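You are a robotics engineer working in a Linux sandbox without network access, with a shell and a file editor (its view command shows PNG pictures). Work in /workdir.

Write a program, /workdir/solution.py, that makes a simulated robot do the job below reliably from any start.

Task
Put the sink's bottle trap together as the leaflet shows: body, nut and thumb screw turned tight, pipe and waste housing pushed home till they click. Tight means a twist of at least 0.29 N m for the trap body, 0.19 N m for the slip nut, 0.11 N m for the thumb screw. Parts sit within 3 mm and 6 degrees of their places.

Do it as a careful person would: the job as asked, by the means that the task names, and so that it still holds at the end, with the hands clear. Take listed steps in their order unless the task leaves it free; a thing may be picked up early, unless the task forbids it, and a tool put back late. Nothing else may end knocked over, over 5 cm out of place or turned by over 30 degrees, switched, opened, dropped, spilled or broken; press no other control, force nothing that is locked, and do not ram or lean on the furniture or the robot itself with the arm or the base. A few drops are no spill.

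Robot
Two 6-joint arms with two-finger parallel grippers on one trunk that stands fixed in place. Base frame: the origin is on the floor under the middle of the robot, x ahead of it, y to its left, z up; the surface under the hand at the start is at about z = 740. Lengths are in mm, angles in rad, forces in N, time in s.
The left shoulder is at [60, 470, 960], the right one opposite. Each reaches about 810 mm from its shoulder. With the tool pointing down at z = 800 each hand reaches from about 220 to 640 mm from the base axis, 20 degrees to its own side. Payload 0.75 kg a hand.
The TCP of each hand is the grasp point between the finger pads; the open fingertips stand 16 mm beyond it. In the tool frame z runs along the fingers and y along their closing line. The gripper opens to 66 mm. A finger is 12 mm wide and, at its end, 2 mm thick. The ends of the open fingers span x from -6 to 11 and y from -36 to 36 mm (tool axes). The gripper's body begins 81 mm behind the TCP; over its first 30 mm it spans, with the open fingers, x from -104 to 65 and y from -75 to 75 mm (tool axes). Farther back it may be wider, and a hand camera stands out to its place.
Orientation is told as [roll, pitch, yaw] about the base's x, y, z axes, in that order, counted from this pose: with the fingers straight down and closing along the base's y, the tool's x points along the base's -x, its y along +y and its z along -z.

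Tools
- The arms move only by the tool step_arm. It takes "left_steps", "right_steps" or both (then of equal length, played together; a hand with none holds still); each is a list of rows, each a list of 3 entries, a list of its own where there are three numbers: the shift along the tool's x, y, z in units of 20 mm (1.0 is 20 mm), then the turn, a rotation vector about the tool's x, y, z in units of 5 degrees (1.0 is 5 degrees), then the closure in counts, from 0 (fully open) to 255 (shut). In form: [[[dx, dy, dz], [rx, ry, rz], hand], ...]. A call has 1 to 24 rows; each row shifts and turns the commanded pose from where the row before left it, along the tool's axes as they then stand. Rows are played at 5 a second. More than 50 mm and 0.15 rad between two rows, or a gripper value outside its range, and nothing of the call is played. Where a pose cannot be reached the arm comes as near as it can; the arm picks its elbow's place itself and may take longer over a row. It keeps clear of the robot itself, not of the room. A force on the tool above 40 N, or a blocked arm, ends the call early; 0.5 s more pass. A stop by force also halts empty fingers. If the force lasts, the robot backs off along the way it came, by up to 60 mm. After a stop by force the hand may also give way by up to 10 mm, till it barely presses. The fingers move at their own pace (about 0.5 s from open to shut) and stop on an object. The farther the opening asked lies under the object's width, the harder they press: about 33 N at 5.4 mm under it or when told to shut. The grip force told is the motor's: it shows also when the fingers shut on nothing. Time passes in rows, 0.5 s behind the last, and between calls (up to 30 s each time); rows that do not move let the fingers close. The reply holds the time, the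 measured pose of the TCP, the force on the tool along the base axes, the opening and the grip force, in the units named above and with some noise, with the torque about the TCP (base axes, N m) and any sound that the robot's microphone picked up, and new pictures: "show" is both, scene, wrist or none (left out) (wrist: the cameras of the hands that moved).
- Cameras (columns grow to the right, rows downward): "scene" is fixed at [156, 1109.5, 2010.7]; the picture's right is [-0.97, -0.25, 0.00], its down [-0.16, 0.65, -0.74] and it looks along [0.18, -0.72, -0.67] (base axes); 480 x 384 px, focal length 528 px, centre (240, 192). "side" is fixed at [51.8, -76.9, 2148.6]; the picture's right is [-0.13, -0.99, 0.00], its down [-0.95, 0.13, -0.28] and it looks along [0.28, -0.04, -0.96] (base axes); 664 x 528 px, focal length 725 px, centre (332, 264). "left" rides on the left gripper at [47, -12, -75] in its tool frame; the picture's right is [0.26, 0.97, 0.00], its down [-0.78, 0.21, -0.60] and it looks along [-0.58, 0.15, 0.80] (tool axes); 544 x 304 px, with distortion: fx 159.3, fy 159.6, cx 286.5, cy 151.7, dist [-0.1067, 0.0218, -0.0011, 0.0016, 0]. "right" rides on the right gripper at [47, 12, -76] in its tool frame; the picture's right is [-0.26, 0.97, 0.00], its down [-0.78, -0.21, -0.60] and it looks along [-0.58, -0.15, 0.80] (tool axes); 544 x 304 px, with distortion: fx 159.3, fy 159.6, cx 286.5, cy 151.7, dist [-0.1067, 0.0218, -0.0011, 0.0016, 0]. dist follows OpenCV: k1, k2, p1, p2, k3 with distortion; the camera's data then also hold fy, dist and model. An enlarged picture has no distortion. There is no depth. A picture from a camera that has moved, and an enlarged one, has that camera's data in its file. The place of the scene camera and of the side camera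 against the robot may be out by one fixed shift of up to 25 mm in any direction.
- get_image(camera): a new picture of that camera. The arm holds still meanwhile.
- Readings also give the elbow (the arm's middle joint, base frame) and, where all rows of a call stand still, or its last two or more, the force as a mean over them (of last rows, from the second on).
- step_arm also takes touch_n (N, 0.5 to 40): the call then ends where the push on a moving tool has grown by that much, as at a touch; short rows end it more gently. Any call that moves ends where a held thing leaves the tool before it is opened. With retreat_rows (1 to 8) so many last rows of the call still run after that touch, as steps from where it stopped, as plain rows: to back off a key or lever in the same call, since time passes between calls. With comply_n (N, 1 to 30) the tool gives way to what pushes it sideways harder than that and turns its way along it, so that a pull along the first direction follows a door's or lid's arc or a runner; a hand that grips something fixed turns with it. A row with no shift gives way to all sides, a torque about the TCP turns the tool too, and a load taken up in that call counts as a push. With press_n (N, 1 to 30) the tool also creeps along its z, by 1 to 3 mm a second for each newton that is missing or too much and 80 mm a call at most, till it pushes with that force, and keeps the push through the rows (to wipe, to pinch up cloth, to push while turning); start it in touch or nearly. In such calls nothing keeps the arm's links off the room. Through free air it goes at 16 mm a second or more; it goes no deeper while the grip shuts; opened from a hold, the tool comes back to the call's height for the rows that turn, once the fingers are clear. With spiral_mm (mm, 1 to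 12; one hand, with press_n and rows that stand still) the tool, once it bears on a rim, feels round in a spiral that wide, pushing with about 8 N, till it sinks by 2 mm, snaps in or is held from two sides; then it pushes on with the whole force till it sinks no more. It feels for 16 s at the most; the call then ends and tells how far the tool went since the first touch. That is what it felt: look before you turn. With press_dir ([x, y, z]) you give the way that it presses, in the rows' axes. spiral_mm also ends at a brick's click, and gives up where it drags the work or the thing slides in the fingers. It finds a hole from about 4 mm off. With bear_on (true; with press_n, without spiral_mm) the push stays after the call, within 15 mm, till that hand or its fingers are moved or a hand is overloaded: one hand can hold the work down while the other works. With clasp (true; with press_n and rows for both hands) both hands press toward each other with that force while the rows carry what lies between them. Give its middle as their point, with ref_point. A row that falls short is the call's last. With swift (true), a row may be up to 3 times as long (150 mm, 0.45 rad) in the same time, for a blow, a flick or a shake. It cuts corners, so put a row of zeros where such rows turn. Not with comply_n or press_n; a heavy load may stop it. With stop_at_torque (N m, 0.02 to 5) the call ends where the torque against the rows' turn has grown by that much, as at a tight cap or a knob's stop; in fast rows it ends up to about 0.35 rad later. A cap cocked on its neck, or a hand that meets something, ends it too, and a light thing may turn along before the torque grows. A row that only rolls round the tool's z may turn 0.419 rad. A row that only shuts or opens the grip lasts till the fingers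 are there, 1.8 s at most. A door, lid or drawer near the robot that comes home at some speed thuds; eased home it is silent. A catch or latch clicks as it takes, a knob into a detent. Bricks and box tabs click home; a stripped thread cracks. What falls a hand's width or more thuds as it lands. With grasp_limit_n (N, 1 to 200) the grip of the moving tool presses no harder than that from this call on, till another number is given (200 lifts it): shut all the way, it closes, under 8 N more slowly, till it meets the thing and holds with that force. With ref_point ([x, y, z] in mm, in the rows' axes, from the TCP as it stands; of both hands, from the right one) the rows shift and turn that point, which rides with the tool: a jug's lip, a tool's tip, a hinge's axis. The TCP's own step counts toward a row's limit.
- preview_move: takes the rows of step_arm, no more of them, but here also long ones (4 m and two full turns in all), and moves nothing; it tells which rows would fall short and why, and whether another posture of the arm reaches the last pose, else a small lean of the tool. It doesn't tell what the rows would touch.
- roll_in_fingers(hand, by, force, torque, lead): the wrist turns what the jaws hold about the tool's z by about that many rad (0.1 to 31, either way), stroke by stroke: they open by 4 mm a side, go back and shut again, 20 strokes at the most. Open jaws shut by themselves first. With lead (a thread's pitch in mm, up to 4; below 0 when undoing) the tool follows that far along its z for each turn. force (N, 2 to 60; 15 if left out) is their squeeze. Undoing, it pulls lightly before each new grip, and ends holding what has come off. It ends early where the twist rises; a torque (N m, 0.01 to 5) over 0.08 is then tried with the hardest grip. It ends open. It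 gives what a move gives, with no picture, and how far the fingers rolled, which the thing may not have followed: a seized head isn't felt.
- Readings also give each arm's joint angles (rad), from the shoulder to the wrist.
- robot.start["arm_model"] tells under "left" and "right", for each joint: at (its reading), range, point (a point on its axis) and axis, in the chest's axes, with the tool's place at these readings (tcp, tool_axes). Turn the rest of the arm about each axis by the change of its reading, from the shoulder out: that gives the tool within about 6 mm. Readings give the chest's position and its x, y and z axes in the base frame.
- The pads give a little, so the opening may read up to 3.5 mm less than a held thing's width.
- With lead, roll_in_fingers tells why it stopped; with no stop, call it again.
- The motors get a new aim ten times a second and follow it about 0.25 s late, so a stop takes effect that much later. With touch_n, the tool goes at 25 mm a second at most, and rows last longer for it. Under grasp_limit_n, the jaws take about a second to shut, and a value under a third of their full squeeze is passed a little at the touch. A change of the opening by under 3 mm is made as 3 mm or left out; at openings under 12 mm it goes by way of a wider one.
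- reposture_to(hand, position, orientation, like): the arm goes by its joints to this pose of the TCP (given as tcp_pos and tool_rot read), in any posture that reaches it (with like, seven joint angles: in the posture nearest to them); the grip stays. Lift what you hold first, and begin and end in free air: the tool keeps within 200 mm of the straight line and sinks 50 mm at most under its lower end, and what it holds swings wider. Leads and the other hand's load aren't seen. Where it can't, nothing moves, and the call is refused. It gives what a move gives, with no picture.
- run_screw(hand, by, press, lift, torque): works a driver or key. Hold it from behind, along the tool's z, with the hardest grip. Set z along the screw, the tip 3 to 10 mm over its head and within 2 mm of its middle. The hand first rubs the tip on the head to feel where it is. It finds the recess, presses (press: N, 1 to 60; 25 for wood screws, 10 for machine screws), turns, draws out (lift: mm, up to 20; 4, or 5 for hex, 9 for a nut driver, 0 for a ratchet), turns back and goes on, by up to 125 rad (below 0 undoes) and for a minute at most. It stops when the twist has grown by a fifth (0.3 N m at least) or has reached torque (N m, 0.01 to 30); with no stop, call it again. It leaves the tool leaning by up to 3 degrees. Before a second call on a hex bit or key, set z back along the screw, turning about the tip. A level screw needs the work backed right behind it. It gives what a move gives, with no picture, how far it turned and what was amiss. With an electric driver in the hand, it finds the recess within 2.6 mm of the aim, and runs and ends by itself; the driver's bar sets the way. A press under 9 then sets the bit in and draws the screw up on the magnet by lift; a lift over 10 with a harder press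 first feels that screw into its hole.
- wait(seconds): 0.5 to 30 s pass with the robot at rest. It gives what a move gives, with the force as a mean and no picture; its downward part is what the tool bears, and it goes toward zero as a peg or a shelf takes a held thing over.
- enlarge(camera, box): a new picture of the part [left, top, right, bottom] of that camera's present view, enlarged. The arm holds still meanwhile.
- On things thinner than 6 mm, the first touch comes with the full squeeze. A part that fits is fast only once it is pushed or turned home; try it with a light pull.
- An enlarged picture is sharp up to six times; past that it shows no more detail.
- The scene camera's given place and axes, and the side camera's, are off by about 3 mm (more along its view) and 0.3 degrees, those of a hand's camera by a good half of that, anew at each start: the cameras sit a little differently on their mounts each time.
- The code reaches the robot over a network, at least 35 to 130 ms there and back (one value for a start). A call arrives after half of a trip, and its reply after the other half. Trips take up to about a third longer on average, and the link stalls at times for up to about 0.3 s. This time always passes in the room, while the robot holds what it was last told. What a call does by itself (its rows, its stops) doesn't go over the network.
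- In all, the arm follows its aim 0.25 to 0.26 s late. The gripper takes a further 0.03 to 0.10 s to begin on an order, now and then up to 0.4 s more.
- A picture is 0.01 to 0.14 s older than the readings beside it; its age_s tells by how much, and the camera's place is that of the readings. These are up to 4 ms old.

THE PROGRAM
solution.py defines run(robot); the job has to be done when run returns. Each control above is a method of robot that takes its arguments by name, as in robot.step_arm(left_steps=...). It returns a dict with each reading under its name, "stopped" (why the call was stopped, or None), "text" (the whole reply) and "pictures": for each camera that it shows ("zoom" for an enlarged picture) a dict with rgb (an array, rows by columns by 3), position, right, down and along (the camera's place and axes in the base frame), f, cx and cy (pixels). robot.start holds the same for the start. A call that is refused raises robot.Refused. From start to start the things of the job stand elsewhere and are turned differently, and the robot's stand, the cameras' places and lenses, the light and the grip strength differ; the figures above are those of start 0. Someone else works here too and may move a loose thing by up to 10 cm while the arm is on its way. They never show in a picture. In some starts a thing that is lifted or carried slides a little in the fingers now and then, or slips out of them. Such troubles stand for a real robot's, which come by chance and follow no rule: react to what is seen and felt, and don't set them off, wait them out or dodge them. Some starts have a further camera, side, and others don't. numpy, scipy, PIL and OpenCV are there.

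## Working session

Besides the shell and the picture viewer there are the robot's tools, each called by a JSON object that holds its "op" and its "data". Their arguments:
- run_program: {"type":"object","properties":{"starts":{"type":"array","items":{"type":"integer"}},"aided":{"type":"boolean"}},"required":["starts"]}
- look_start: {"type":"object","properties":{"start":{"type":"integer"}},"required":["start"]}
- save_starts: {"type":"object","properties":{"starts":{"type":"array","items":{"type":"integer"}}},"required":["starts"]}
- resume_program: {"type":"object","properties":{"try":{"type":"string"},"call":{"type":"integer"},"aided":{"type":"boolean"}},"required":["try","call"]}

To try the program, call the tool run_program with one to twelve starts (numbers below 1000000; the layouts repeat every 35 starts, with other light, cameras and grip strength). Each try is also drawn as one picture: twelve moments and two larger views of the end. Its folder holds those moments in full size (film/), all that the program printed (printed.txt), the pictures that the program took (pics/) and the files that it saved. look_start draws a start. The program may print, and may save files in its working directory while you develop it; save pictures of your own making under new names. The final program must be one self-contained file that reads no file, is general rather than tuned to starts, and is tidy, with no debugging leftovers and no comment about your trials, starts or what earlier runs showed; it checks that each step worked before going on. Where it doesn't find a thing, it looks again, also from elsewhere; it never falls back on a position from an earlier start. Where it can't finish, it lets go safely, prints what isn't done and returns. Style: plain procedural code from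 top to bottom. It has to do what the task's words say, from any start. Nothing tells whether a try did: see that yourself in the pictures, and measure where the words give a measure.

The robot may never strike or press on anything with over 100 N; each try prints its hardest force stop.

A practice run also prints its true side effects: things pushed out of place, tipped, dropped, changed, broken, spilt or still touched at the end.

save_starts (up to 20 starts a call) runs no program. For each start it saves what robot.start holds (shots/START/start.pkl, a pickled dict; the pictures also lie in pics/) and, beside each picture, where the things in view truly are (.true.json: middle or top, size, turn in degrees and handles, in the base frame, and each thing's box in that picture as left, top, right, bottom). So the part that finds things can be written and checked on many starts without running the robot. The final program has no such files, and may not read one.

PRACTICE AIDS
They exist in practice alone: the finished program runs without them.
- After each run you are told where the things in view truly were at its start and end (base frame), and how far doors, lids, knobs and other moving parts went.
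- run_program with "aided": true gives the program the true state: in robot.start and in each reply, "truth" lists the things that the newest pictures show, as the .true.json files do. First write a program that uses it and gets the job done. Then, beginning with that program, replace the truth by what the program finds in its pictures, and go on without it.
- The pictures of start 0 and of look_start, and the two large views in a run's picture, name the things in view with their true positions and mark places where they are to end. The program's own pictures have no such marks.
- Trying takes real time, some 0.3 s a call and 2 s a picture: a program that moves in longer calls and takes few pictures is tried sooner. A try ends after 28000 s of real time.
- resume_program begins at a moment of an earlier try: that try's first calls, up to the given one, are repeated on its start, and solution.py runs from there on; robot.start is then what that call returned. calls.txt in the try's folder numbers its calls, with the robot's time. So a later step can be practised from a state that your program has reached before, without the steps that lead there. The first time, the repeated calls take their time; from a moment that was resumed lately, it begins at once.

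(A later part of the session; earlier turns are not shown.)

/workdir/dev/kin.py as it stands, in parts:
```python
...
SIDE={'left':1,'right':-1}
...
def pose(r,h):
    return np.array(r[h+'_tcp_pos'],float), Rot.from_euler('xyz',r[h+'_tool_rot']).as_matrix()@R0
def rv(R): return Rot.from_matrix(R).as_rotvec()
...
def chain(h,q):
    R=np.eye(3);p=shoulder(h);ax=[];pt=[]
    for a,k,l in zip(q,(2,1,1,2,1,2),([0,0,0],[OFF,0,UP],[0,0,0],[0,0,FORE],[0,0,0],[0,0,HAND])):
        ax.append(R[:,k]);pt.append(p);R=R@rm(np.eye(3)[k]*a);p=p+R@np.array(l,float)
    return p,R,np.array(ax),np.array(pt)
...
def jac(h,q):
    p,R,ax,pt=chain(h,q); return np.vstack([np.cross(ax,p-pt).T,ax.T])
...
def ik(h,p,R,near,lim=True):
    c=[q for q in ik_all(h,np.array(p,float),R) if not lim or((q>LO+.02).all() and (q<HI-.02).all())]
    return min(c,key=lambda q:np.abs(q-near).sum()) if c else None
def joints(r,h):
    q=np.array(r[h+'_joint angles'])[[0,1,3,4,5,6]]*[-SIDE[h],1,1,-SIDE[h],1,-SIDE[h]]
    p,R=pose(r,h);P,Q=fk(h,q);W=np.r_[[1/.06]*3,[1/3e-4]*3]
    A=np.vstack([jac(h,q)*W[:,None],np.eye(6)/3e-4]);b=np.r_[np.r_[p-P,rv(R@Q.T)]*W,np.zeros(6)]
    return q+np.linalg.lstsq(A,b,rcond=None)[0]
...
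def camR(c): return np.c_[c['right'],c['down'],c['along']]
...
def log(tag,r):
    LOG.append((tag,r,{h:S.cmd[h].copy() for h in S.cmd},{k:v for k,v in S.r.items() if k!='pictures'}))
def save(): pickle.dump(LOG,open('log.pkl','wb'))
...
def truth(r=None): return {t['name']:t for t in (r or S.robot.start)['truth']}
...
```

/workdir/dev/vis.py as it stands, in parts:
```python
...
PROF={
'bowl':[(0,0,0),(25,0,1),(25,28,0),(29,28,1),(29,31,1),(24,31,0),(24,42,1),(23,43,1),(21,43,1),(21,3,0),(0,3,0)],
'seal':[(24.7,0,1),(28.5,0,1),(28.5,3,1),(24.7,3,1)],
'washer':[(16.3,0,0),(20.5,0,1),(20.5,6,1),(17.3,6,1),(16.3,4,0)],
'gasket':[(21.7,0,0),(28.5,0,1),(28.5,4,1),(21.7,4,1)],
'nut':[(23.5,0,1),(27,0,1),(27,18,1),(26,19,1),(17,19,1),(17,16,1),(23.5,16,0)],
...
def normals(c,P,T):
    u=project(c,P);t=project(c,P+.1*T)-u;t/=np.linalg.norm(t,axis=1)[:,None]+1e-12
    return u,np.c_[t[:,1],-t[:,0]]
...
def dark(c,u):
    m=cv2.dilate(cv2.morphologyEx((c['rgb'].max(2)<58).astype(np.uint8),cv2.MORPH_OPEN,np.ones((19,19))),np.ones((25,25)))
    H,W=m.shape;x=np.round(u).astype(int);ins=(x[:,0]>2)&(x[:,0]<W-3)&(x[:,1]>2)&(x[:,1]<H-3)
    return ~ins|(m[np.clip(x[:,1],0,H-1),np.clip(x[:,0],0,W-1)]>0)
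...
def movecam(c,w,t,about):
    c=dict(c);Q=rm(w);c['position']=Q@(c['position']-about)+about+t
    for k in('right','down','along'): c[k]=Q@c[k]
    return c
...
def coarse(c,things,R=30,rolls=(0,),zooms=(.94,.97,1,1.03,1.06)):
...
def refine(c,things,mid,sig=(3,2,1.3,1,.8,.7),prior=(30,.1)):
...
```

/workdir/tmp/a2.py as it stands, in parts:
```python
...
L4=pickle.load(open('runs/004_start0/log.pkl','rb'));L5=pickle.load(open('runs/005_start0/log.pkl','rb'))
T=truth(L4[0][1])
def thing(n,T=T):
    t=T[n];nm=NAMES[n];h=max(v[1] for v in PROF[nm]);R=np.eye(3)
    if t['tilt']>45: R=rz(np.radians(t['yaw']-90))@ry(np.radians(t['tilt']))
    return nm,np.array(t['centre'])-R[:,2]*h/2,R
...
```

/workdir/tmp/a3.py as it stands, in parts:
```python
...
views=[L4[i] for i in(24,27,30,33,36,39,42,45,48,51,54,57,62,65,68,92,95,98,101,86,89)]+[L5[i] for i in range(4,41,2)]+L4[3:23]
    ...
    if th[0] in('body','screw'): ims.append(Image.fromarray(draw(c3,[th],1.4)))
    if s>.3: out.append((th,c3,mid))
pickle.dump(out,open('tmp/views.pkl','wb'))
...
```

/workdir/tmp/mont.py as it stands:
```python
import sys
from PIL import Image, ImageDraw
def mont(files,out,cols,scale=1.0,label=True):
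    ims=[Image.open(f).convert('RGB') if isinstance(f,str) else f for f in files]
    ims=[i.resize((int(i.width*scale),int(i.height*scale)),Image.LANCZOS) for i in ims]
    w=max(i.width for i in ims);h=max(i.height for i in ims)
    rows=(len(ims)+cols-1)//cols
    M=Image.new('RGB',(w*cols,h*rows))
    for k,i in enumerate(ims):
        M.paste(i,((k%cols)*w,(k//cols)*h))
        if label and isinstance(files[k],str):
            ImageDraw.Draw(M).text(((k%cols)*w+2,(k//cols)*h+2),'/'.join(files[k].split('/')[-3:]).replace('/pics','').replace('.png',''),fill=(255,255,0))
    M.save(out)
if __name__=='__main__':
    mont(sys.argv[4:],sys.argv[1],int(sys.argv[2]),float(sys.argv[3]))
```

View /workdir/tmp/m1.png

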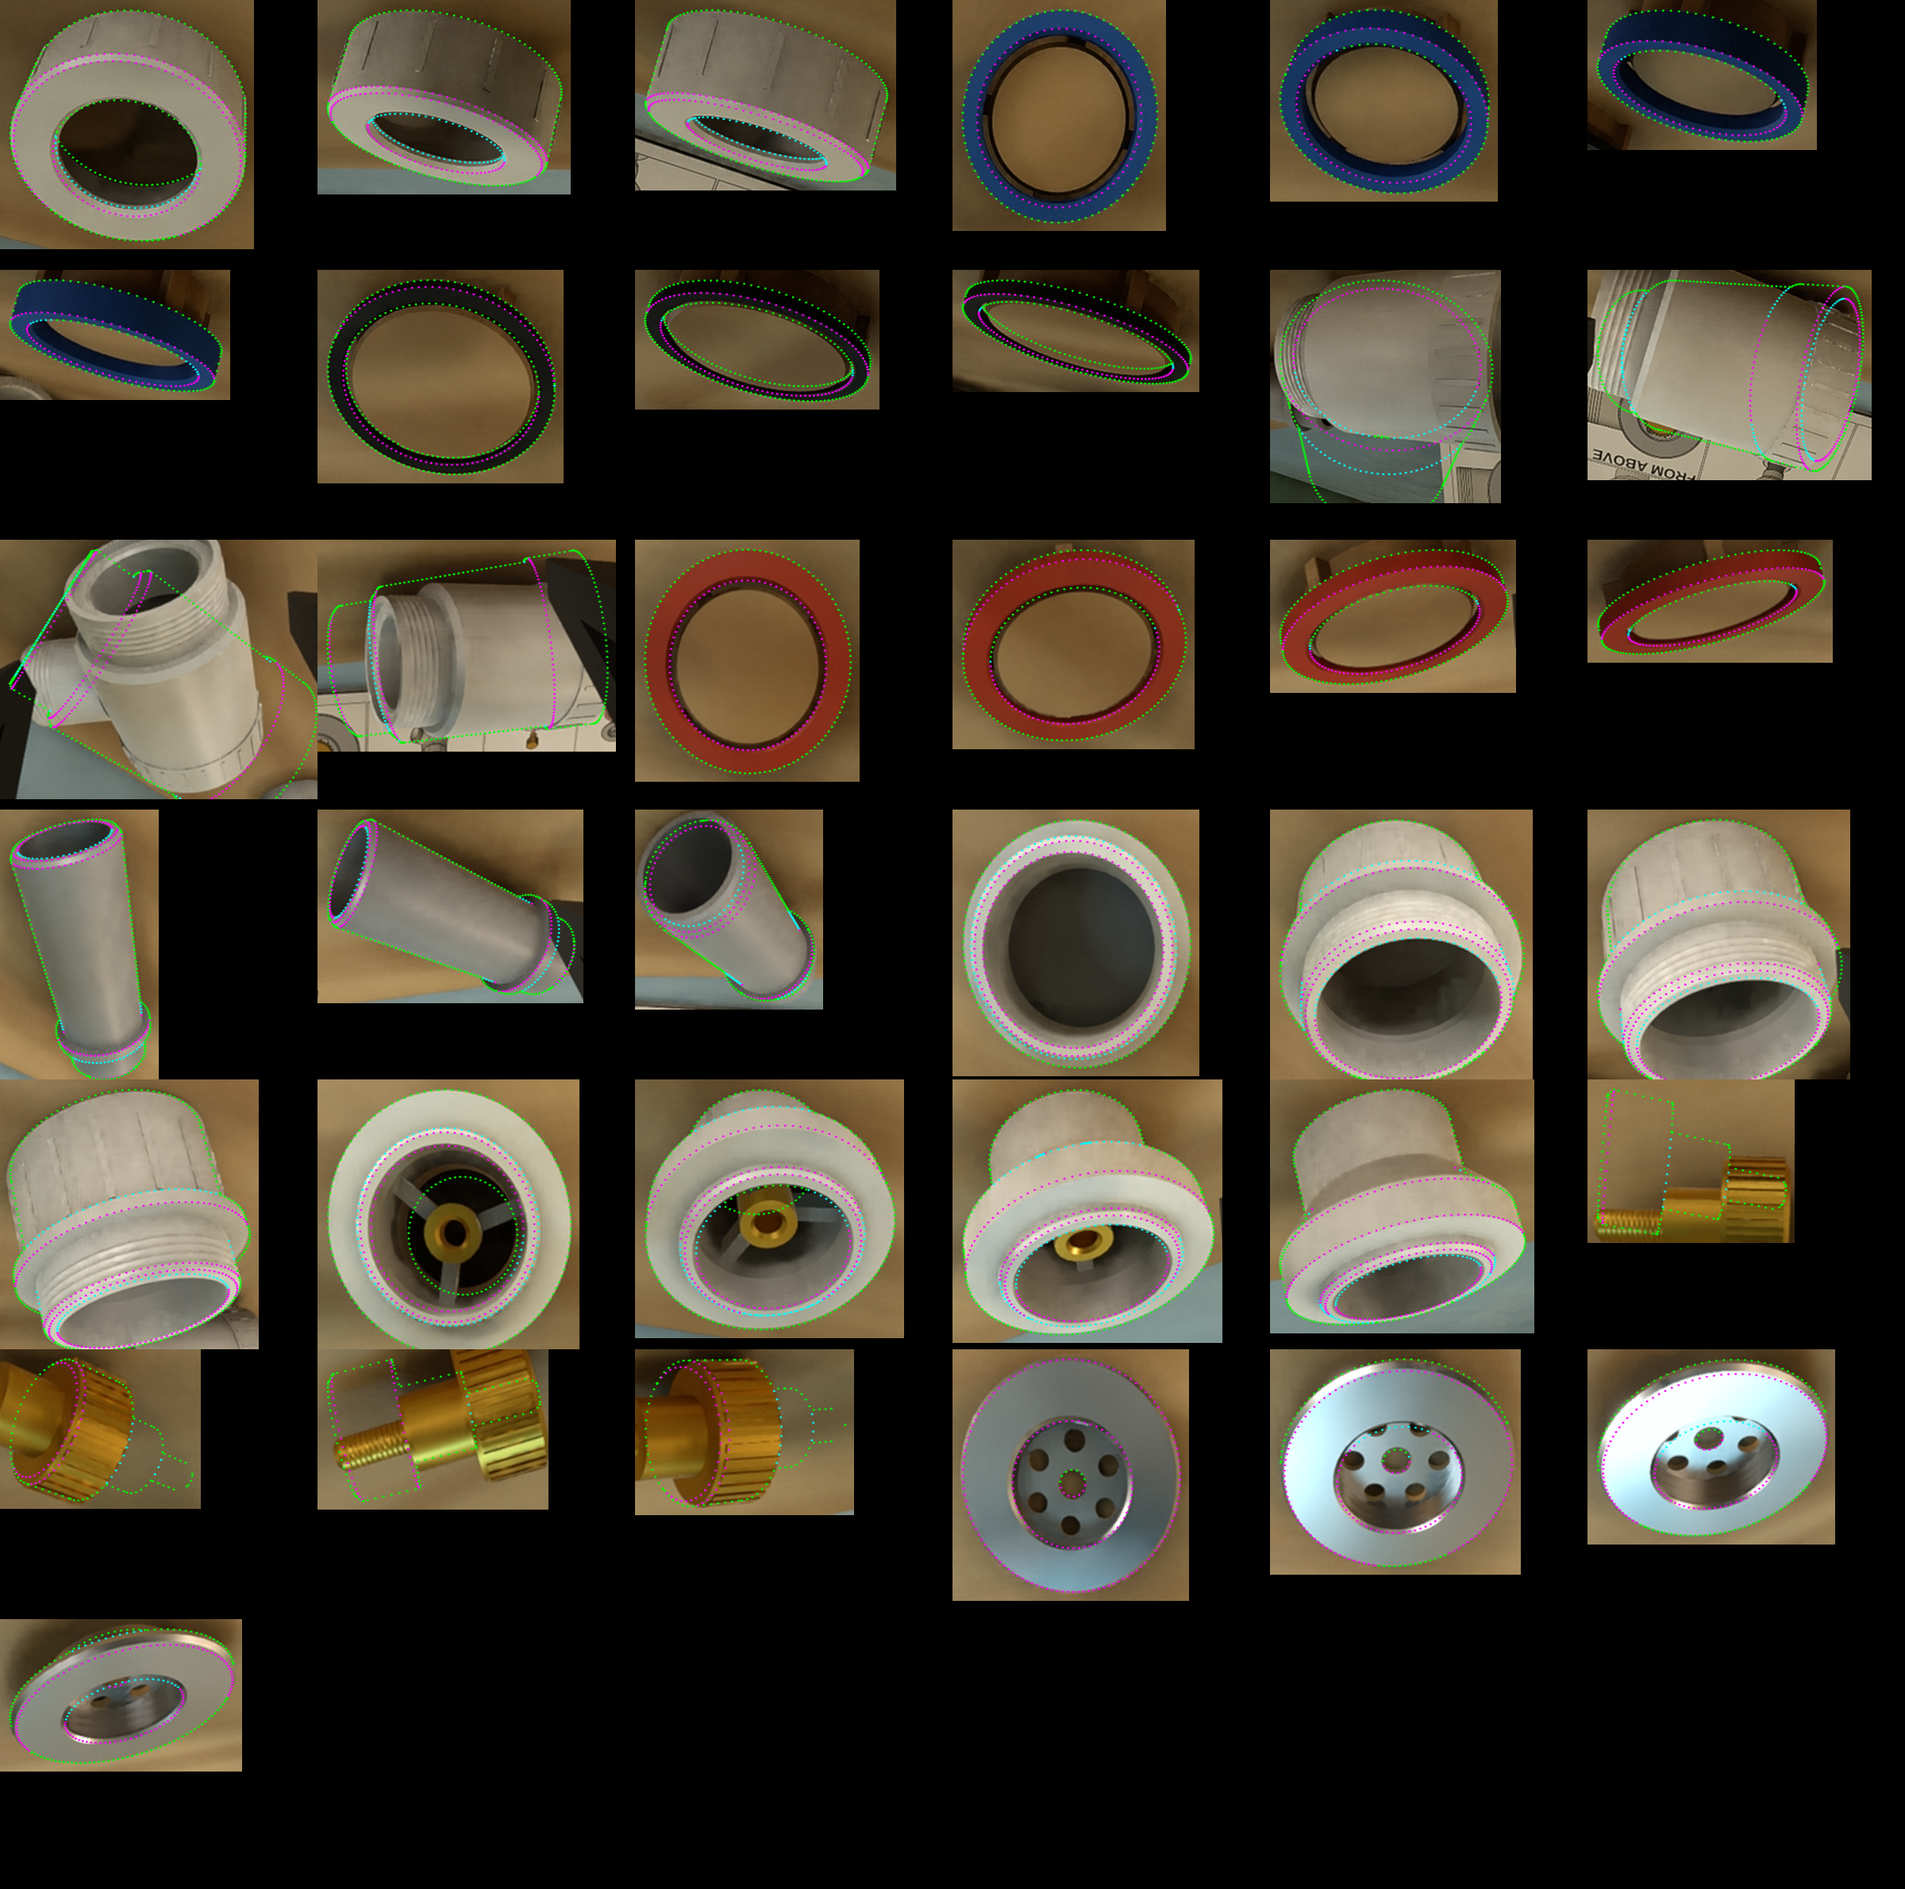

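```bash
cd /workdir; rm -f tmp/m1.png; python3 - <<'EOF'
s=open('dev/vis.py').read()
s=s.replace("H,W=m.shape;x=np.round(u)","H,W=m.shape;m*=W==544;x=np.round(u)").replace("<58)","<62)")
open('dev/vis.py','w').write(s)
EOF
sed -i 's/if s>.3: out/if s>.23: out/' tmp/a3.py; python3 tmp/a3.py >/dev/null; cat > tmp/ba.py <<'EOF'
import sys,pickle; sys.path[:0]=['dev','tmp']
from vis import *
from mont import mont
from PIL import Image
np.set_printoptions(precision=2,suppress=True,linewidth=200)
def ba(nm,views,sig=(2,1.5,1.2,1,.8,.8,.7),pr=.5):
    a=np.array(PROF[nm],float);n=len(a);gr=list(range(n));gz=list(range(n))
    for it in range(2):
      for i in range(n):
        if a[i,0]==a[i-1,0]: gr[i]=gr[i-1]
        if a[i,1]==a[i-1,1]: gz[i]=gz[i-1]
    B=np.zeros((2*n,2*n))
    for i in range(n):
        B[i,gr[i]]=a[i,0]>0;B[n+i,n+gz[i]]=a[i,1]>0
    a0=a.copy();tot=np.zeros(2*n)
    for s in sig:
        H=np.eye(2*n)/pr**2*4;g=-H@tot;st=[]
        for v in views:
            th,c,mid,dp=v;c,I=refine(c,[th],mid,sig=(s,),prior=dp);v[1]=c
            Pl=(I['P']-th[1])@th[2];Gl=I['G']@th[2];dr=(Gl[:,:2]*Pl[:,:2]).sum(1)/np.hypot(*Pl[:,:2].T);i0=np.floor(I['I']).astype(int);f=I['I']-i0
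            A=np.zeros((len(f),2*n));ar=np.arange(len(f))
            A[ar,i0]+=dr*(1-f);A[ar,(i0+1)%n]+=dr*f;A[ar,n+i0]+=Gl[:,2]*(1-f);A[ar,n+(i0+1)%n]+=Gl[:,2]*f;A=A@B
            W=I['W'];C=A.T@(I['J']*W[:,None]);H+=A.T@(A*W[:,None])-C@np.linalg.solve(I['H'],C.T);g+=A.T@(W*I['res']);st.append((I['sup'],I['rms']))
        x=np.linalg.solve(H,g);tot+=x;a[:,:2]+=(B@x).reshape(2,n).T;PROF[nm]=[tuple(v) for v in a]
    print(f"'{nm}':["+','.join(f'({r:.2f},{z:.2f},{int(o)})' for r,z,o in a)+'],',len(views),np.mean(st,0))
def rzmap(nm,views,k=10):
    a=np.array(PROF[nm]);rr=np.arange(0,a[:,0].max()+2,1/k);zz=np.arange(a[:,1].max()+2,-2,-1/k);acc=np.zeros((len(zz),len(rr)));Rg,Zg=np.meshgrid(rr,zz)
    for th,c,*_ in views:
        im=cv2.GaussianBlur(c['rgb'].astype(np.float32),(0,0),.5);gx=cv2.Scharr(im,-1,1,0)/32;gy=cv2.Scharr(im,-1,0,1)/32
        for ph in np.linspace(0,6.283,40,endpoint=False):
            P=np.c_[Rg.ravel()*np.cos(ph),Rg.ravel()*np.sin(ph),Zg.ravel()]@th[2].T+th[1];u,n=normals(c,P,th[2]@[-np.sin(ph),np.cos(ph),0])
            u=u.reshape(*Rg.shape,2).astype(np.float32);n=n.reshape(*Rg.shape,2)
            X=cv2.remap(gx,u,None,cv2.INTER_LINEAR);Y=cv2.remap(gy,u,None,cv2.INTER_LINEAR)
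            m=np.maximum(np.linalg.norm(X*n[...,:1]+Y*n[...,1:],axis=2)-6*np.linalg.norm(X*n[...,1:]-Y*n[...,:1],axis=2),0);acc+=m/(m+15)
    im=cv2.cvtColor(((acc/acc.max())**1.3*255).astype(np.uint8),cv2.COLOR_GRAY2RGB)
    for r,z,o in a: cv2.circle(im,(int(round(r*k)),int(round((zz[0]-z)*k))),1,(255,0,0) if o else (0,255,0),-1)
    return Image.fromarray(im)
if __name__=='__main__':
    V=pickle.load(open('tmp/views.pkl','rb'));L4=pickle.load(open('runs/004_start0/log.pkl','rb'))
    V=[[th,c,mid,(30,.1)] for th,c,mid in V]
    for cam,W in(('side',664),('scene',480)):
        c0=L4[0][1]['pictures'][cam];vs=[v for v in V if v[1]['rgb'].shape[1]==W];up=[v for v in vs if v[0][2][2,2]>.9]
        from scipy.optimize import least_squares
        def ray(c,m): d=camR(c).T@(m-c['position']);return d[:2]/d[2]
        f=lambda x:np.r_[np.concatenate([ray(movecam(c0,x[3:],x[:3],c0['position']),v[2])-ray(v[1],v[2]) for v in up])*1400/.4,x[:3]/15,x[3:]/.005]
        o=least_squares(f,np.zeros(6),x_scale=[1,1,1,.001,.001,.001]);print(cam,o.x[:3],np.degrees(o.x[3:]),o.fun[:-6]*.4)
        c1=movecam(c0,o.x[3:],o.x[:3],c0['position'])
        for v in vs:
            d=v[1]['position']-v[2];v[1]['position']=v[2]+d*np.linalg.norm(c1['position']-v[2])/np.linalg.norm(d);v[3]=(.3,.1)
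    ims=[];ov=[]
    for nm in PROF:
        vs=[v for v in V if v[0][0]==nm];ba(nm,vs);ims.append(rzmap(nm,[v for v in vs if v[3][0]>1]))
    pickle.dump(V,open('tmp/views2.pkl','wb'))
    M=Image.new('RGB',(1800,900));x=y=w=0
    for i in ims:
        if y+i.height>900: x+=w+5;y=0;w=0
        M.paste(i,(x,y));y+=i.height+5;w=max(w,i.width)
    M.save('tmp/m2.png')
EOF
rm -f tmp/m2.png; time python3 tmp/ba.py
```

```text
side [-46.27 -16.87 -41.55] [ 0.45 -2.07  0.55] [-2.91 -1.89 -4.67 -2.49 10.09  6.42 -1.78 -0.68  1.33  1.35 -2.54 -3.55  0.38  0.75]
scene [  3.56  -4.36 -11.58] [ 0.    0.18 -0.07] [ 0.18  0.36 -0.07  0.51 -0.38 -1.53  0.06  0.37 -0.   -0.15  0.22  0.45]
'bowl':[(0.00,0.00,0),(25.94,0.00,1),(25.94,26.41,0),(28.96,26.41,1),(28.96,29.49,1),(24.24,29.49,0),(24.24,40.55,1),(22.95,42.41,1),(20.73,42.41,1),(20.73,3.00,0),(0.00,3.00,0)], 6 [0.77 0.32]
'seal':[(24.40,0.00,1),(28.45,0.00,1),(28.45,1.34,1),(24.40,1.34,1)], 5 [0.77 0.51]
'washer':[(16.30,0.00,0),(20.37,0.00,1),(20.37,6.04,1),(17.38,6.04,1),(16.30,4.00,0)], 5 [0.68 0.32]
'gasket':[(21.65,0.00,0),(28.15,0.00,1),(28.15,3.71,1),(21.65,3.71,1)], 6 [0.77 0.43]
'nut':[(23.73,0.00,1),(27.46,0.00,1),(27.46,17.93,1),(26.54,18.92,1),(16.60,18.92,1),(16.60,15.73,1),(23.73,15.73,0)], 5 [0.77 0.37]
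'pipe':[(13.02,0.00,1),(15.01,0.00,1),(16.07,1.13,1),(16.07,66.60,0),(18.86,66.60,1),(18.86,70.87,1),(15.90,70.87,0),(15.90,83.72,1),(15.25,83.96,1),(13.02,83.96,1)], 5 [0.71 0.37]
'housing':[(16.67,0.00,1),(19.80,0.00,1),(19.80,18.36,0),(28.47,26.91,1),(28.47,35.98,1),(21.17,35.98,0),(21.17,37.97,1),(20.43,38.97,1),(18.23,38.97,1),(18.23,20.00,0)], 6 [0.78 0.32]
'strainer':[(3.76,0.00,0),(15.99,0.00,1),(15.99,8.99,0),(28.68,8.99,1),(28.68,11.00,0),(27.89,11.21,1),(16.22,11.21,1),(15.00,11.00,0),(15.00,1.31,0),(3.76,1.31,1)], 6 [0.76 0.42]
'screw':[(0.00,0.00,0),(2.85,0.00,1),(3.03,1.00,0),(3.03,13.27,0),(7.03,13.27,1),(7.03,24.46,0),(12.01,24.46,1),(12.01,35.90,1),(10.88,36.71,1),(0.00,36.71,0)], 6 [0.7  0.45]
'body':[(25.46,0.00,1),(28.58,0.00,1),(28.58,14.17,1),(27.66,14.17,0),(27.66,61.28,1),(25.74,63.48,1),(23.12,63.48,0),(23.12,78.14,1),(23.02,78.15,1),(20.91,78.15,1),(20.91,74.53,0),(16.36,74.53,1),(16.36,50.00,0),(25.46,50.00,0)], 7 [0.67 0.46]
real	0m22.363s
user	0m37.158s
sys	0m0.949s
```

View /workdir/tmp/m2.png

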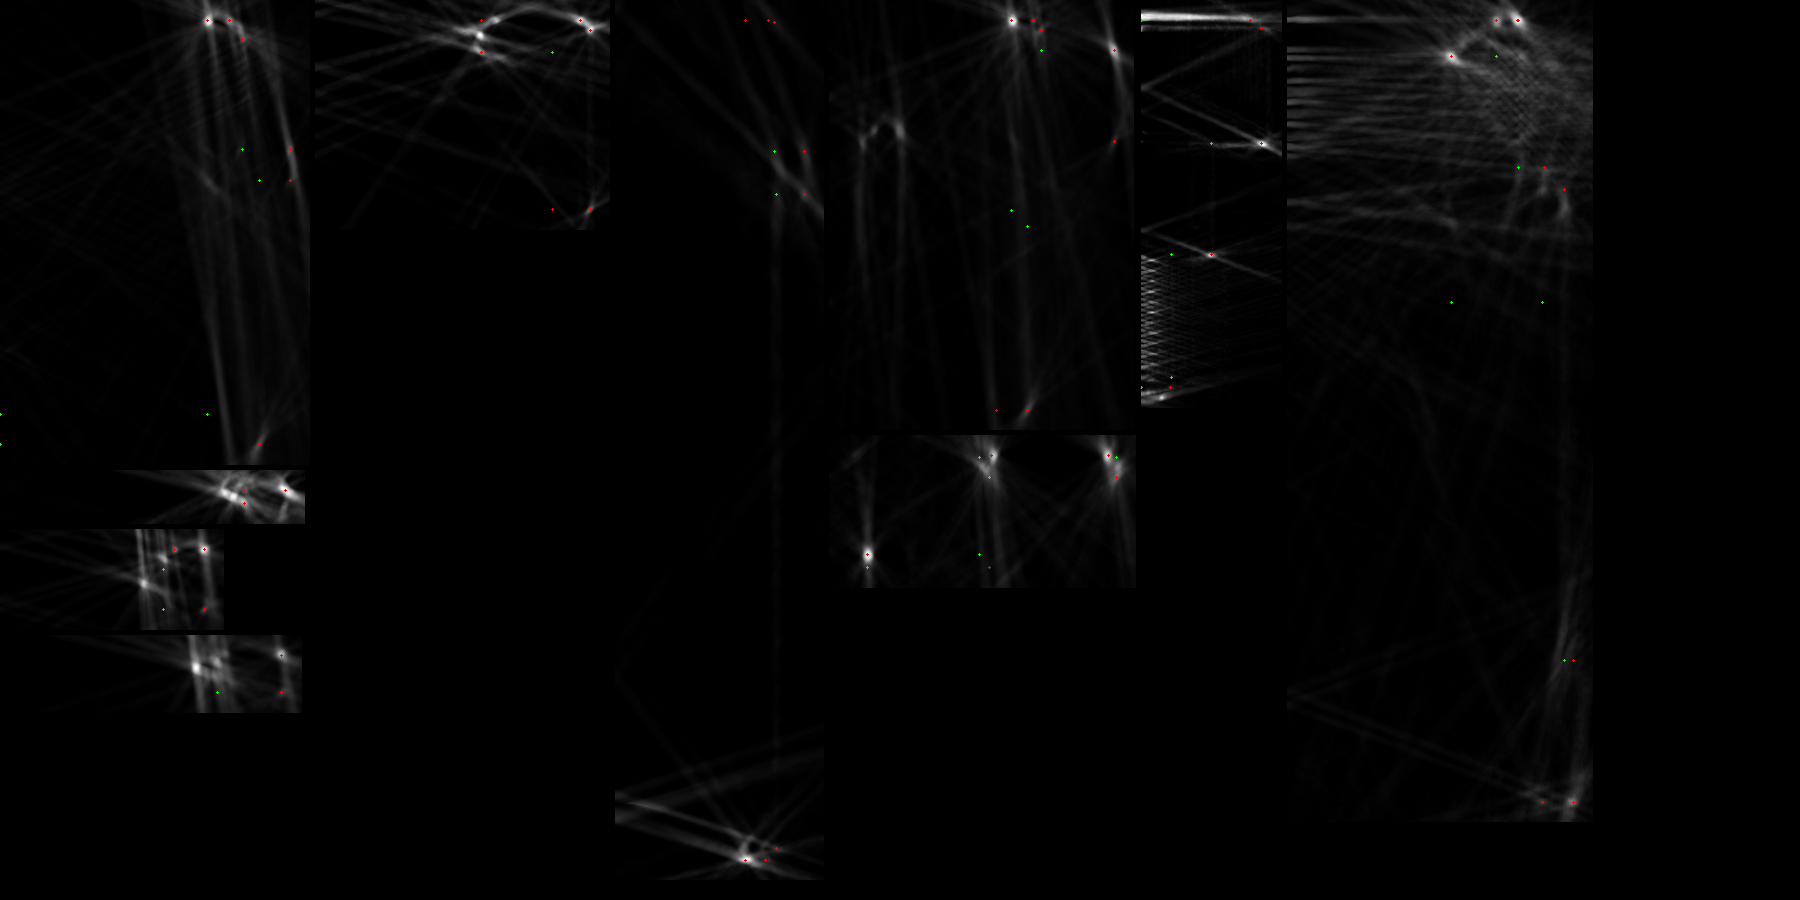

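```bash
cd /workdir; python3 - <<'EOF'
import re
s=open('dev/vis.py').read()
new='''PROF={
'bowl':[(0,0,0),(26,0,1),(26,27,0),(29,27,1),(29,30,1),(24.3,30,0),(24.3,41.2,1),(23,43,1),(20.9,43,1),(20.9,3,0),(0,3,0)],
'seal':[(25,0,0),(28.5,0,1),(28.5,3,1),(25,3,1)],
'washer':[(16.4,0,0),(20.5,0,1),(20.5,6,1),(17.5,6,1),(16.4,5,1)],
'gasket':[(22,0,0),(28.5,0,1),(28.5,4,1),(22,4,1)],
'nut':[(23.8,0,1),(27.5,0,1),(27.5,18,1),(26.5,19,1),(17.5,19,1),(16.7,18,0),(16.7,16,1),(23.8,16,0)],
'pipe':[(13,0,1),(15,0,1),(16,1.2,1),(16,67,0),(19,67,1),(19,71,1),(16,71,0),(16,83.8,1),(15,85,1),(13,85,1)],
'housing':[(16.7,0,0),(19.8,0,1),(19.8,18.4,0),(28.5,27,1),(28.5,36,1),(21.2,36,0),(21.2,38,1),(20.4,39,1),(18.2,39,1),(18.2,20,0)],
'strainer':[(3.8,0,0),(17,0,1),(17,9.5,0),(29,9.5,1),(29,11,0),(28.2,12,1),(16.4,12,1),(15.6,11,0),(15.6,2,0),(3.8,2,1)],
'screw':[(0,0,0),(2,0,1),(3,1,0),(3,14,0),(7,14,1),(7,25,0),(12,25,1),(12,36.2,1),(11,37,1),(0,37,0)],
'body':[(25.4,0,1),(28.5,0,1),(28.5,14,1),(27.6,14,0),(27.6,61,1),(25.7,63,1),(23.1,63,0),(23.1,78,1),(20.9,78,1),(20.9,74.5,0),(16.4,74.5,1),(16.4,58,0),(24.7,58,0)],
}'''
s=re.sub(r'PROF=\{.*?\n\}',new,s,flags=re.S)
open('dev/vis.py','w').write(s)
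EOF
cat > tmp/a4.py <<'EOF'
from a2 import *
TT=dict(T);obs=[]
for i,(tag,r,cmd,last) in enumerate(L5):
    TT.update(truth(r))
    if not(tag.startswith('pic') and tag.endswith('cal')): continue
    h=tag.split()[1];c=r['pictures']['zoom']
    ths=[thing(n,TT) for n in (('bowl seal','pipe washer') if h=='left' else('trap bowl','waste gasket'))]
    c2,s,mid=coarse(c,ths,rolls=np.arange(-.12,.13,.03),zooms=(.97,1,1.03));c3,I=refine(c2,ths,mid,sig=(5,4,3,2,1.5,1,1,.8))
    p,R=pose(last,h);Q=camR(c3)@camR(c).T;dp=c3['position']+Q@(p-c['position'])-p
    q=joints(last,h)
    if len(obs)%3==0: print(i,h,round(s,2),round(I['sup'],2),round(I['rms'],2),q,'dp',dp.round(1),'rot(tool)',np.degrees(R.T@rv(Q)).round(1),np.linalg.norm(R.T@(c['position']-p)).round(2))
    obs.append(dict(i=i,h=h,q=q,cmd=cmd[h],c={k:v for k,v in c.items() if k!='rgb'},c3={k:v for k,v in c3.items() if k!='rgb'},H=I['H'],mid=mid,ths=ths,sup=I['sup'],p=p,R=R,qprev=L5[i-2][2][h]))
pickle.dump(obs,open('tmp/obs.pkl','wb'))
EOF
time python3 tmp/a4.py
```

```text
52 left 0.6 0.76 0.57 [-0.75  1.11  0.36 -0.31  1.81 -1.2 ] dp [ 39.9  -1.1 -16. ] rot(tool) [-7.3 20.2 -5.5] 89.6
58 left 0.65 0.7 0.51 [-0.55  0.54  1.63 -0.83  0.96  0.43] dp [  9.3 -15.6  53.8] rot(tool) [-11.8   5.7 -10.2] 89.06
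64 left 0.65 0.82 0.36 [-1.05  0.25  1.76  0.24  0.82 -0.68] dp [-3.2  4.9 -3.7] rot(tool) [ 0.8 -0.1 -3.6] 89.29
70 left 0.64 0.82 0.38 [-1.14  0.4   1.46  0.3   1.13 -0.86] dp [-5.   5.2 -5.2] rot(tool) [ 1.1  0.3 -3.1] 89.48
76 left 0.63 0.82 0.4 [-1.14  0.22  2.11  1.04  0.41 -1.11] dp [ 0.7  8.8 -4.5] rot(tool) [-0.1  0.6 -3.9] 89.49
82 left 0.65 0.73 0.62 [-0.46  0.77  1.22 -0.79  1.38 -0.3 ] dp [21.7 -1.3  6.4] rot(tool) [ 0.6  5.6 -8.8] 89.24
88 left 0.56 0.81 0.41 [-0.52  0.88  1.01 -0.67  1.45  2.33] dp [ 6.  -0.1  4.3] rot(tool) [-2.4 -1.7 -3.4] 89.25
94 left 0.63 0.83 0.34 [-1.32  0.71  1.27  0.68  1.25 -2.46] dp [-2.9  7.7 -6. ] rot(tool) [-1.4  1.4 -2.7] 89.56
100 left 0.63 0.7 0.68 [-0.96  0.85  0.83  0.07  1.49  1.4 ] dp [27.5 -4.8 -0.1] rot(tool) [11.5 -9.4 -2.1] 89.45
106 left 0.67 0.73 0.61 [-0.68  0.59  1.26 -0.41  1.27 -0.55] dp [  2.9 -23.3  19.4] rot(tool) [-6.8  0.8 -6.8] 89.53
114 right 0.5 0.81 0.37 [ 1.11  0.49  1.47 -0.51  1.46  1.52] dp [-0.5 -2.1 -1.8] rot(tool) [0.7 1.6 2.3] 90.09
120 right 0.45 0.77 0.42 [ 1.16  0.4   1.76 -0.74  1.19 -2.41] dp [ 0.8 -4.2 -1.7] rot(tool) [-0.2 -1.7  2.7] 89.97
126 right 0.58 0.8 0.41 [ 0.71  0.42  1.63 -0.13  1.11  1.11] dp [-0.4  0.4  0.4] rot(tool) [0.4 1.3 3.1] 90.54
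132 right 0.58 0.78 0.48 [ 1.09  0.57  1.47 -0.62  1.42 -1.48] dp [-0.9 -4.  -1.8] rot(tool) [-1.5 -0.6  2.8] 90.52
138 right 0.52 0.56 0.72 [0.36 0.24 1.91 0.48 0.93 0.89] dp [ 7.8 35.8 29.6] rot(tool) [ 9.5 -8.   3.3] 90.27
144 right 0.55 0.79 0.4 [0.27 0.32 1.86 0.59 1.01 0.2 ] dp [1.7 0.4 3.9] rot(tool) [-1.2  0.6  3.6] 90.79
150 right 0.39 0.66 0.64 [ 0.94  0.54  1.52 -0.47  1.29 -1.33] dp [22.6 14.1  0.5] rot(tool) [-14.7  -3.9  -2.8] 90.8
156 right 0.45 0.36 0.75 [ 0.92  0.89  0.7  -0.42  1.96 -1.35] dp [-144.4 -142.9   -5.3] rot(tool) [ 54.  -13.   22.6] 90.6
162 right 0.31 0.31 0.65 [ 0.68  0.41  1.64 -0.09  1.11  0.36] dp [-14.7 -63.2  46.1] rot(tool) [-23.3 -10.4   3.9] 91.12
168 right 0.57 0.62 0.7 [0.47 0.18 1.77 0.22 1.04 2.78] dp [36.9 39.5 16.7] rot(tool) [ -1.1 -15.3   1.3] 90.32
real	0m24.032s
user	0m22.484s
sys	0m1.780s
```

```bash
cd /workdir; cat > tmp/a5.py <<'EOF'
from a2 import *
from scipy.optimize import least_squares
obs=pickle.load(open('tmp/obs.pkl','rb'));st=L5[0][1]
def grav(h,q):
    p,R,ax,pt=chain(h,q)
    ms=[(1,.8,.3*pt[1]+.7*pt[2]),(2,.75,.5*pt[2]+.5*pt[4]),(4,.15,pt[4]+45*R[:,2]),(5,.6,p+R@[-12,0,-95])]
    return np.array([sum(m*ax[j]@np.cross(c-pt[j],[0,0,-9.81e-3]) for k,m,c in ms if k>=j) for j in range(6)])
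for o in obs:
    h=o['h'];p,R=pose(st,h);c=st['pictures'][h];t,M=R.T@(c['position']-p),R.T@camR(c)
    c=o['c'];U,_,Vt=np.linalg.svd(camR(c)@M.T);o['R']=U@Vt;o['p']=c['position']-o['R']@t;q=ik(h,o['p'],o['R'],o['q'],lim=False);o['creep']=q-o['q'];o['q']=q
def skew(v): return np.array([[0,-v[2],v[1]],[v[2],0,-v[0]],[-v[1],v[0],0]])
def cols(o,use):
    h,q=o['h'],o['q'];p,R,ax,pt=chain(h,q);J=jac(h,q);g=grav(h,q);Z=np.zeros((3,3));I=np.eye(3)
    B={'off':(J,.03),'sag':(J*g,.02),'back':(J*np.sign(o['cmd']-o['qprev']),.01),'gsign':(J*np.tanh(g/.02),.01),'mount':(np.r_[R,Z],2),'mrot':(np.r_[Z,R],.02),
       'base':(np.r_[I,Z],3),'brot':(np.r_[-skew(p-pt[0]),I],.01),'gain':(J*q,.01),'len':(np.r_[np.c_[(pt[2]-pt[1])/305,(pt[4]-pt[2])/300],Z[:,:2]],1),'sin':(np.c_[J*np.sin(q),J*np.cos(q)],.005)}
    A=np.hstack([B[k][0] for k in use]);s=np.concatenate([[B[k][1]]*B[k][0].shape[1] for k in use]);nm=[(k,B[k][0].shape[1]) for k in use]
    return A,s,nm
def solve(os,use,verbose=True):
    A=[cols(o,use) for o in os];s=A[0][1]
    def res(x,raw=False):
        out=[]
        for o,(a,_,_) in zip(os,A):
            d=a@(x*s);cm=movecam(o['c'],d[3:],d[:3],o['p']);Q=camR(o['c3'])@camR(cm).T
            m=o['p'] if raw else o['mid'];e=np.r_[o['c3']['position']+Q@(m-cm['position'])-m,rv(Q)]
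            out.append(np.r_[e[:3],np.degrees(e[3:])] if raw else np.linalg.cholesky(np.linalg.inv(np.linalg.inv(o['H'])*16+np.diag([.2**2]*3+[.001**2]*3))).T@e)
        return np.array(out) if raw else np.r_[np.ravel(out),x]
    r=least_squares(res,np.zeros(len(s)),loss='soft_l1',f_scale=2);x=r.x*s;e=res(r.x,True)
    if verbose:
        print(os[0]['h'],len(os),use,'cost',round(r.cost),'rms',np.median(np.abs(e),0)*1.48);i=0
        print('    ',end='')
        for k,n in A[0][2]: print(k,(x[i:i+n]*(1 if k in('mount','base','len') else 1000)).round(1),end=' ');i+=n
        print()
    return x,e
if __name__=='__main__':
  for h in SIDE:
    os=[o for o in obs if o['h']==h];use=['off','sag','mount']
    for it in range(2):
        x,e=solve([o for o in os if o['sup']>.775],use,False)
        for o in os:
            d=cols(o,use)[0]@x;c=movecam(L5[o['i']][1]['pictures']['zoom'],d[3:],d[:3],o['p'])
            c2,s,mid=coarse(c,o['ths'],R=6,zooms=(1,));c3,I=refine(c2,o['ths'],mid,sig=(2,1.5,1,1,.8),prior=(3,.005));del c3['rgb'];o.update(c3=c3,H=I['H'],sup=I['sup']+.08)
    os=[o for o in os if o['sup']>.775]
    for use in(['off'],['off','mount','mrot'],['off','mount','mrot','sag'],['off','mount','mrot','sag','back'],['off','mount','mrot','sag','gsign'],['off','mount','mrot','sag','base','brot'],['off','mount','mrot','sag','gain'],['off','mount','mrot','sag','sin'],['off','mount','mrot','sag','back','gsign','base','brot','gain','len']): x,e=solve(os,use)
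  pickle.dump(obs,open('tmp/obs2.pkl','wb'))
  print(np.abs([o['creep'] for o in obs]).mean(0)*1000)
EOF
time python3 tmp/a5.py
```

```text
left 30 ['off'] cost 199 rms [3.57 1.42 0.94 0.65 1.33 0.2 ]
    off [ 18.8  -4.9  11.6 -45.1  -7.5 -25.9] 
left 30 ['off', 'mount', 'mrot'] cost 76 rms [2.95 1.71 1.15 0.68 1.25 0.22]
    off [ 18.6  -3.5   9.7 -45.6  -7.8 -17.3] mount [ 0.7  0.9 -1. ] mrot [-1.1 -0.9 -7.5] 
left 30 ['off', 'mount', 'mrot', 'sag'] cost 56 rms [2.87 2.15 0.91 0.83 1.27 0.2 ]
    off [ 18.6  -4.4   0.7 -45.7  -9.6 -17.1] mount [ 0.7  0.9 -1.7] mrot [-1.4  0.1 -7.4] sag [  0.    0.3   3.2  -5.3 -10.   -5.9] 
left 30 ['off', 'mount', 'mrot', 'sag', 'back'] cost 53 rms [2.93 2.07 0.94 0.76 1.27 0.2 ]
    off [ 18.7  -6.7   5.9 -45.8  -9.7 -17. ] mount [ 0.5  0.8 -1.3] mrot [-1.9  0.7 -7.4] sag [ 0.   0.4  1.9 -3.5 -7.7 -3.3] back [ 0.3 -0.1 -0.1  0.1  0.2  0.4] 
left 30 ['off', 'mount', 'mrot', 'sag', 'gsign'] cost 52 rms [2.8  2.07 0.97 0.85 1.24 0.17]
    off [ 18.6  -3.1  -1.1 -45.7  -9.7 -17.2] mount [ 0.7  0.9 -1.7] mrot [-1.5 -0.2 -7.5] sag [-0.   0.2  3.8 -2.  -8.4 -0.5] gsign [ 0.  -0.3 -0.1 -1.  -0.4 -1. ] 
left 30 ['off', 'mount', 'mrot', 'sag', 'base', 'brot'] cost 34 rms [2.3  1.16 1.45 0.47 0.81 0.19]
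    off [  8.1  -2.8   6.6 -45.9 -11.  -23.7] mount [ 0.7  1.  -0.3] mrot [  0.1   0.1 -10.1] sag [ 0.  -0.   0.7 -3.3 -3.5  2.7] base [1.4 3.  0.2] brot [ 6.9 -9.9  0.9] 
left 30 ['off', 'mount', 'mrot', 'sag', 'gain'] cost 47 rms [2.82 1.63 1.13 0.68 1.31 0.21]
    off [ 17.7  -0.6  20.3 -45.8 -11.6 -16.8] mount [ 0.6  0.9 -1. ] mrot [-1.4 -0.  -7.3] sag [ 0.  -0.8 -0.3  0.3 -1.1 -5.6] gain [-0.9  1.1 -3.8  0.4 -0.  -0.8] 
left 30 ['off', 'mount', 'mrot', 'sag', 'sin'] cost 46 rms [2.79 1.65 1.06 0.7  1.19 0.17]
    off [ 16.6  -1.7  14.3 -43.6  -9.7 -17.2] mount [ 0.7  0.9 -0.7] mrot [-1.3 -0.4 -7.5] sag [-0.  -0.6 -0.5 -0.8 -0.8 -6.1] sin [-1.3  1.8  0.7  0.7 -0.5 -1.3  1.7 -1.1  2.4 -2.6 -1.6  1.3] 
left 30 ['off', 'mount', 'mrot', 'sag', 'back', 'gsign', 'base', 'brot', 'gain', 'len'] cost 31 rms [2.14 1.15 1.44 0.48 0.91 0.13]
    off [  8.6  -2.4   9.9 -45.9 -11.3 -24.8] mount [ 0.6  1.  -0. ] mrot [  0.    0.1 -10.5] sag [-0.   0.3 -0.2  1.3 -3.4 -0.4] back [-0.   0.  -0.1 -0.2  0.  -0.4] gsign [ 0.  -0.3  1.1 -0.9 -0.1  0.1] base [ 2.1  3.3 -0.2] brot [  4.2 -12.2   1. ] gain [ 2.1 -1.7 -0.   0.7  0.4 -0.2] len [ 0.1 -0. ] 
right 30 ['off'] cost 443 rms [1.94 1.76 1.11 0.68 0.55 0.13]
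    off [-15.1  -2.4   0.4  25.9   7.7  29.5] 
right 30 ['off', 'mount', 'mrot'] cost 163 rms [1.87 2.03 0.48 0.78 0.62 0.11]
    off [-14.1  -5.    4.7  25.6   3.1  21.6] mount [ 1.4  0.7 -0.3] mrot [-4.7 -1.1  9.3] 
right 30 ['off', 'mount', 'mrot', 'sag'] cost 77 rms [1.2  1.27 0.75 0.41 0.41 0.14]
    off [-14.1  14.1   8.1  25.4   8.5  22.1] mount [ 1.5  1.1 -2.6] mrot [-2.1 -0.9  9.5] sag [  0.   -1.1  -4.3 -13.9   0.3   9.4] 
right 30 ['off', 'mount', 'mrot', 'sag', 'back'] cost 69 rms [1.14 1.21 0.62 0.4  0.38 0.14]
    off [-14.   14.9   2.6  25.3   7.8  22.3] mount [ 1.4  1.2 -3. ] mrot [-1.8 -0.2  9.6] sag [  0.   -1.1  -2.4 -15.9  -3.8   3.8] back [-0.5  0.3  0.3 -0.4 -0.5 -0.5] 
right 30 ['off', 'mount', 'mrot', 'sag', 'gsign'] cost 77 rms [1.2  1.25 0.76 0.42 0.39 0.14]
    off [-14.1  12.5   7.5  25.3   8.5  22. ] mount [ 1.5  1.1 -2.5] mrot [-2.1 -0.6  9.4] sag [ -0.   -1.1  -4.3 -14.1   0.3   1.3] gsign [-0.   1.4  0.8  0.1  0.   0.9] 
right 30 ['off', 'mount', 'mrot', 'sag', 'base', 'brot'] cost 20 rms [0.82 0.31 0.38 0.18 0.33 0.07]
    off [-4.3 10.2  5.6 26.2  4.3 28.2] mount [ 1.5  1.  -2.5] mrot [-3.5 -1.3 11.8] sag [ 0.  -0.3  0.1  0.4 -0.4  8.4] base [ 4.5 -0.9  2.5] brot [-2.  -5.4 -0.5] 
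right 30 ['off', 'mount', 'mrot', 'sag', 'gain'] cost 54 rms [1.05 1.06 0.6  0.33 0.38 0.11]
    off [-9.1 19.4  6.6 25.4  9.4 22.1] mount [ 1.4  1.1 -5.4] mrot [-1.9  0.6  9.5] sag [ -0.   -0.6  -1.2  -6.  -12.   -1.6] gain [-7.8 -6.8 -4.2  6.1 -4.9 -0.3] 
right 30 ['off', 'mount', 'mrot', 'sag', 'sin'] cost 52 rms [1.06 1.08 0.68 0.34 0.35 0.12]
    off [-15.4  21.6  -6.4  24.8   3.   22.4] mount [ 1.3  1.2 -4.8] mrot [-2.1  0.9  9.6] sag [ -0.   -1.7  -0.4  -7.6 -11.9   3.8] sin [-3.9  0.9  3.7  5.7  0.4  0.2  4.6  0.5  1.7  0.5  3.9 -1.3] 
right 30 ['off', 'mount', 'mrot', 'sag', 'back', 'gsign', 'base', 'brot', 'gain', 'len'] cost 18 rms [0.9  0.33 0.39 0.19 0.3  0.06]
    off [-3.9 11.7  4.6 26.3  4.9 28.5] mount [ 1.4  0.9 -2.4] mrot [-3.7 -1.  11.9] sag [ 0.  -0.9  0.8  2.5 -1.1  3.1] back [-0.1 -0.4 -0.2 -0.1 -0.1 -0.2] gsign [ 0.   1.3  0.5 -0.2 -0.2 -0. ] base [ 4.2 -1.3  2.6] brot [-2.  -5.4 -0.4] gain [-0.1  2.9 -0.7  1.1 -0.9 -0.3] len [0.3 0.4] 
[0.74 2.91 5.1  0.8  2.39 1.6 ]
real	0m29.738s
user	0m31.367s
sys	0m0.884s
```

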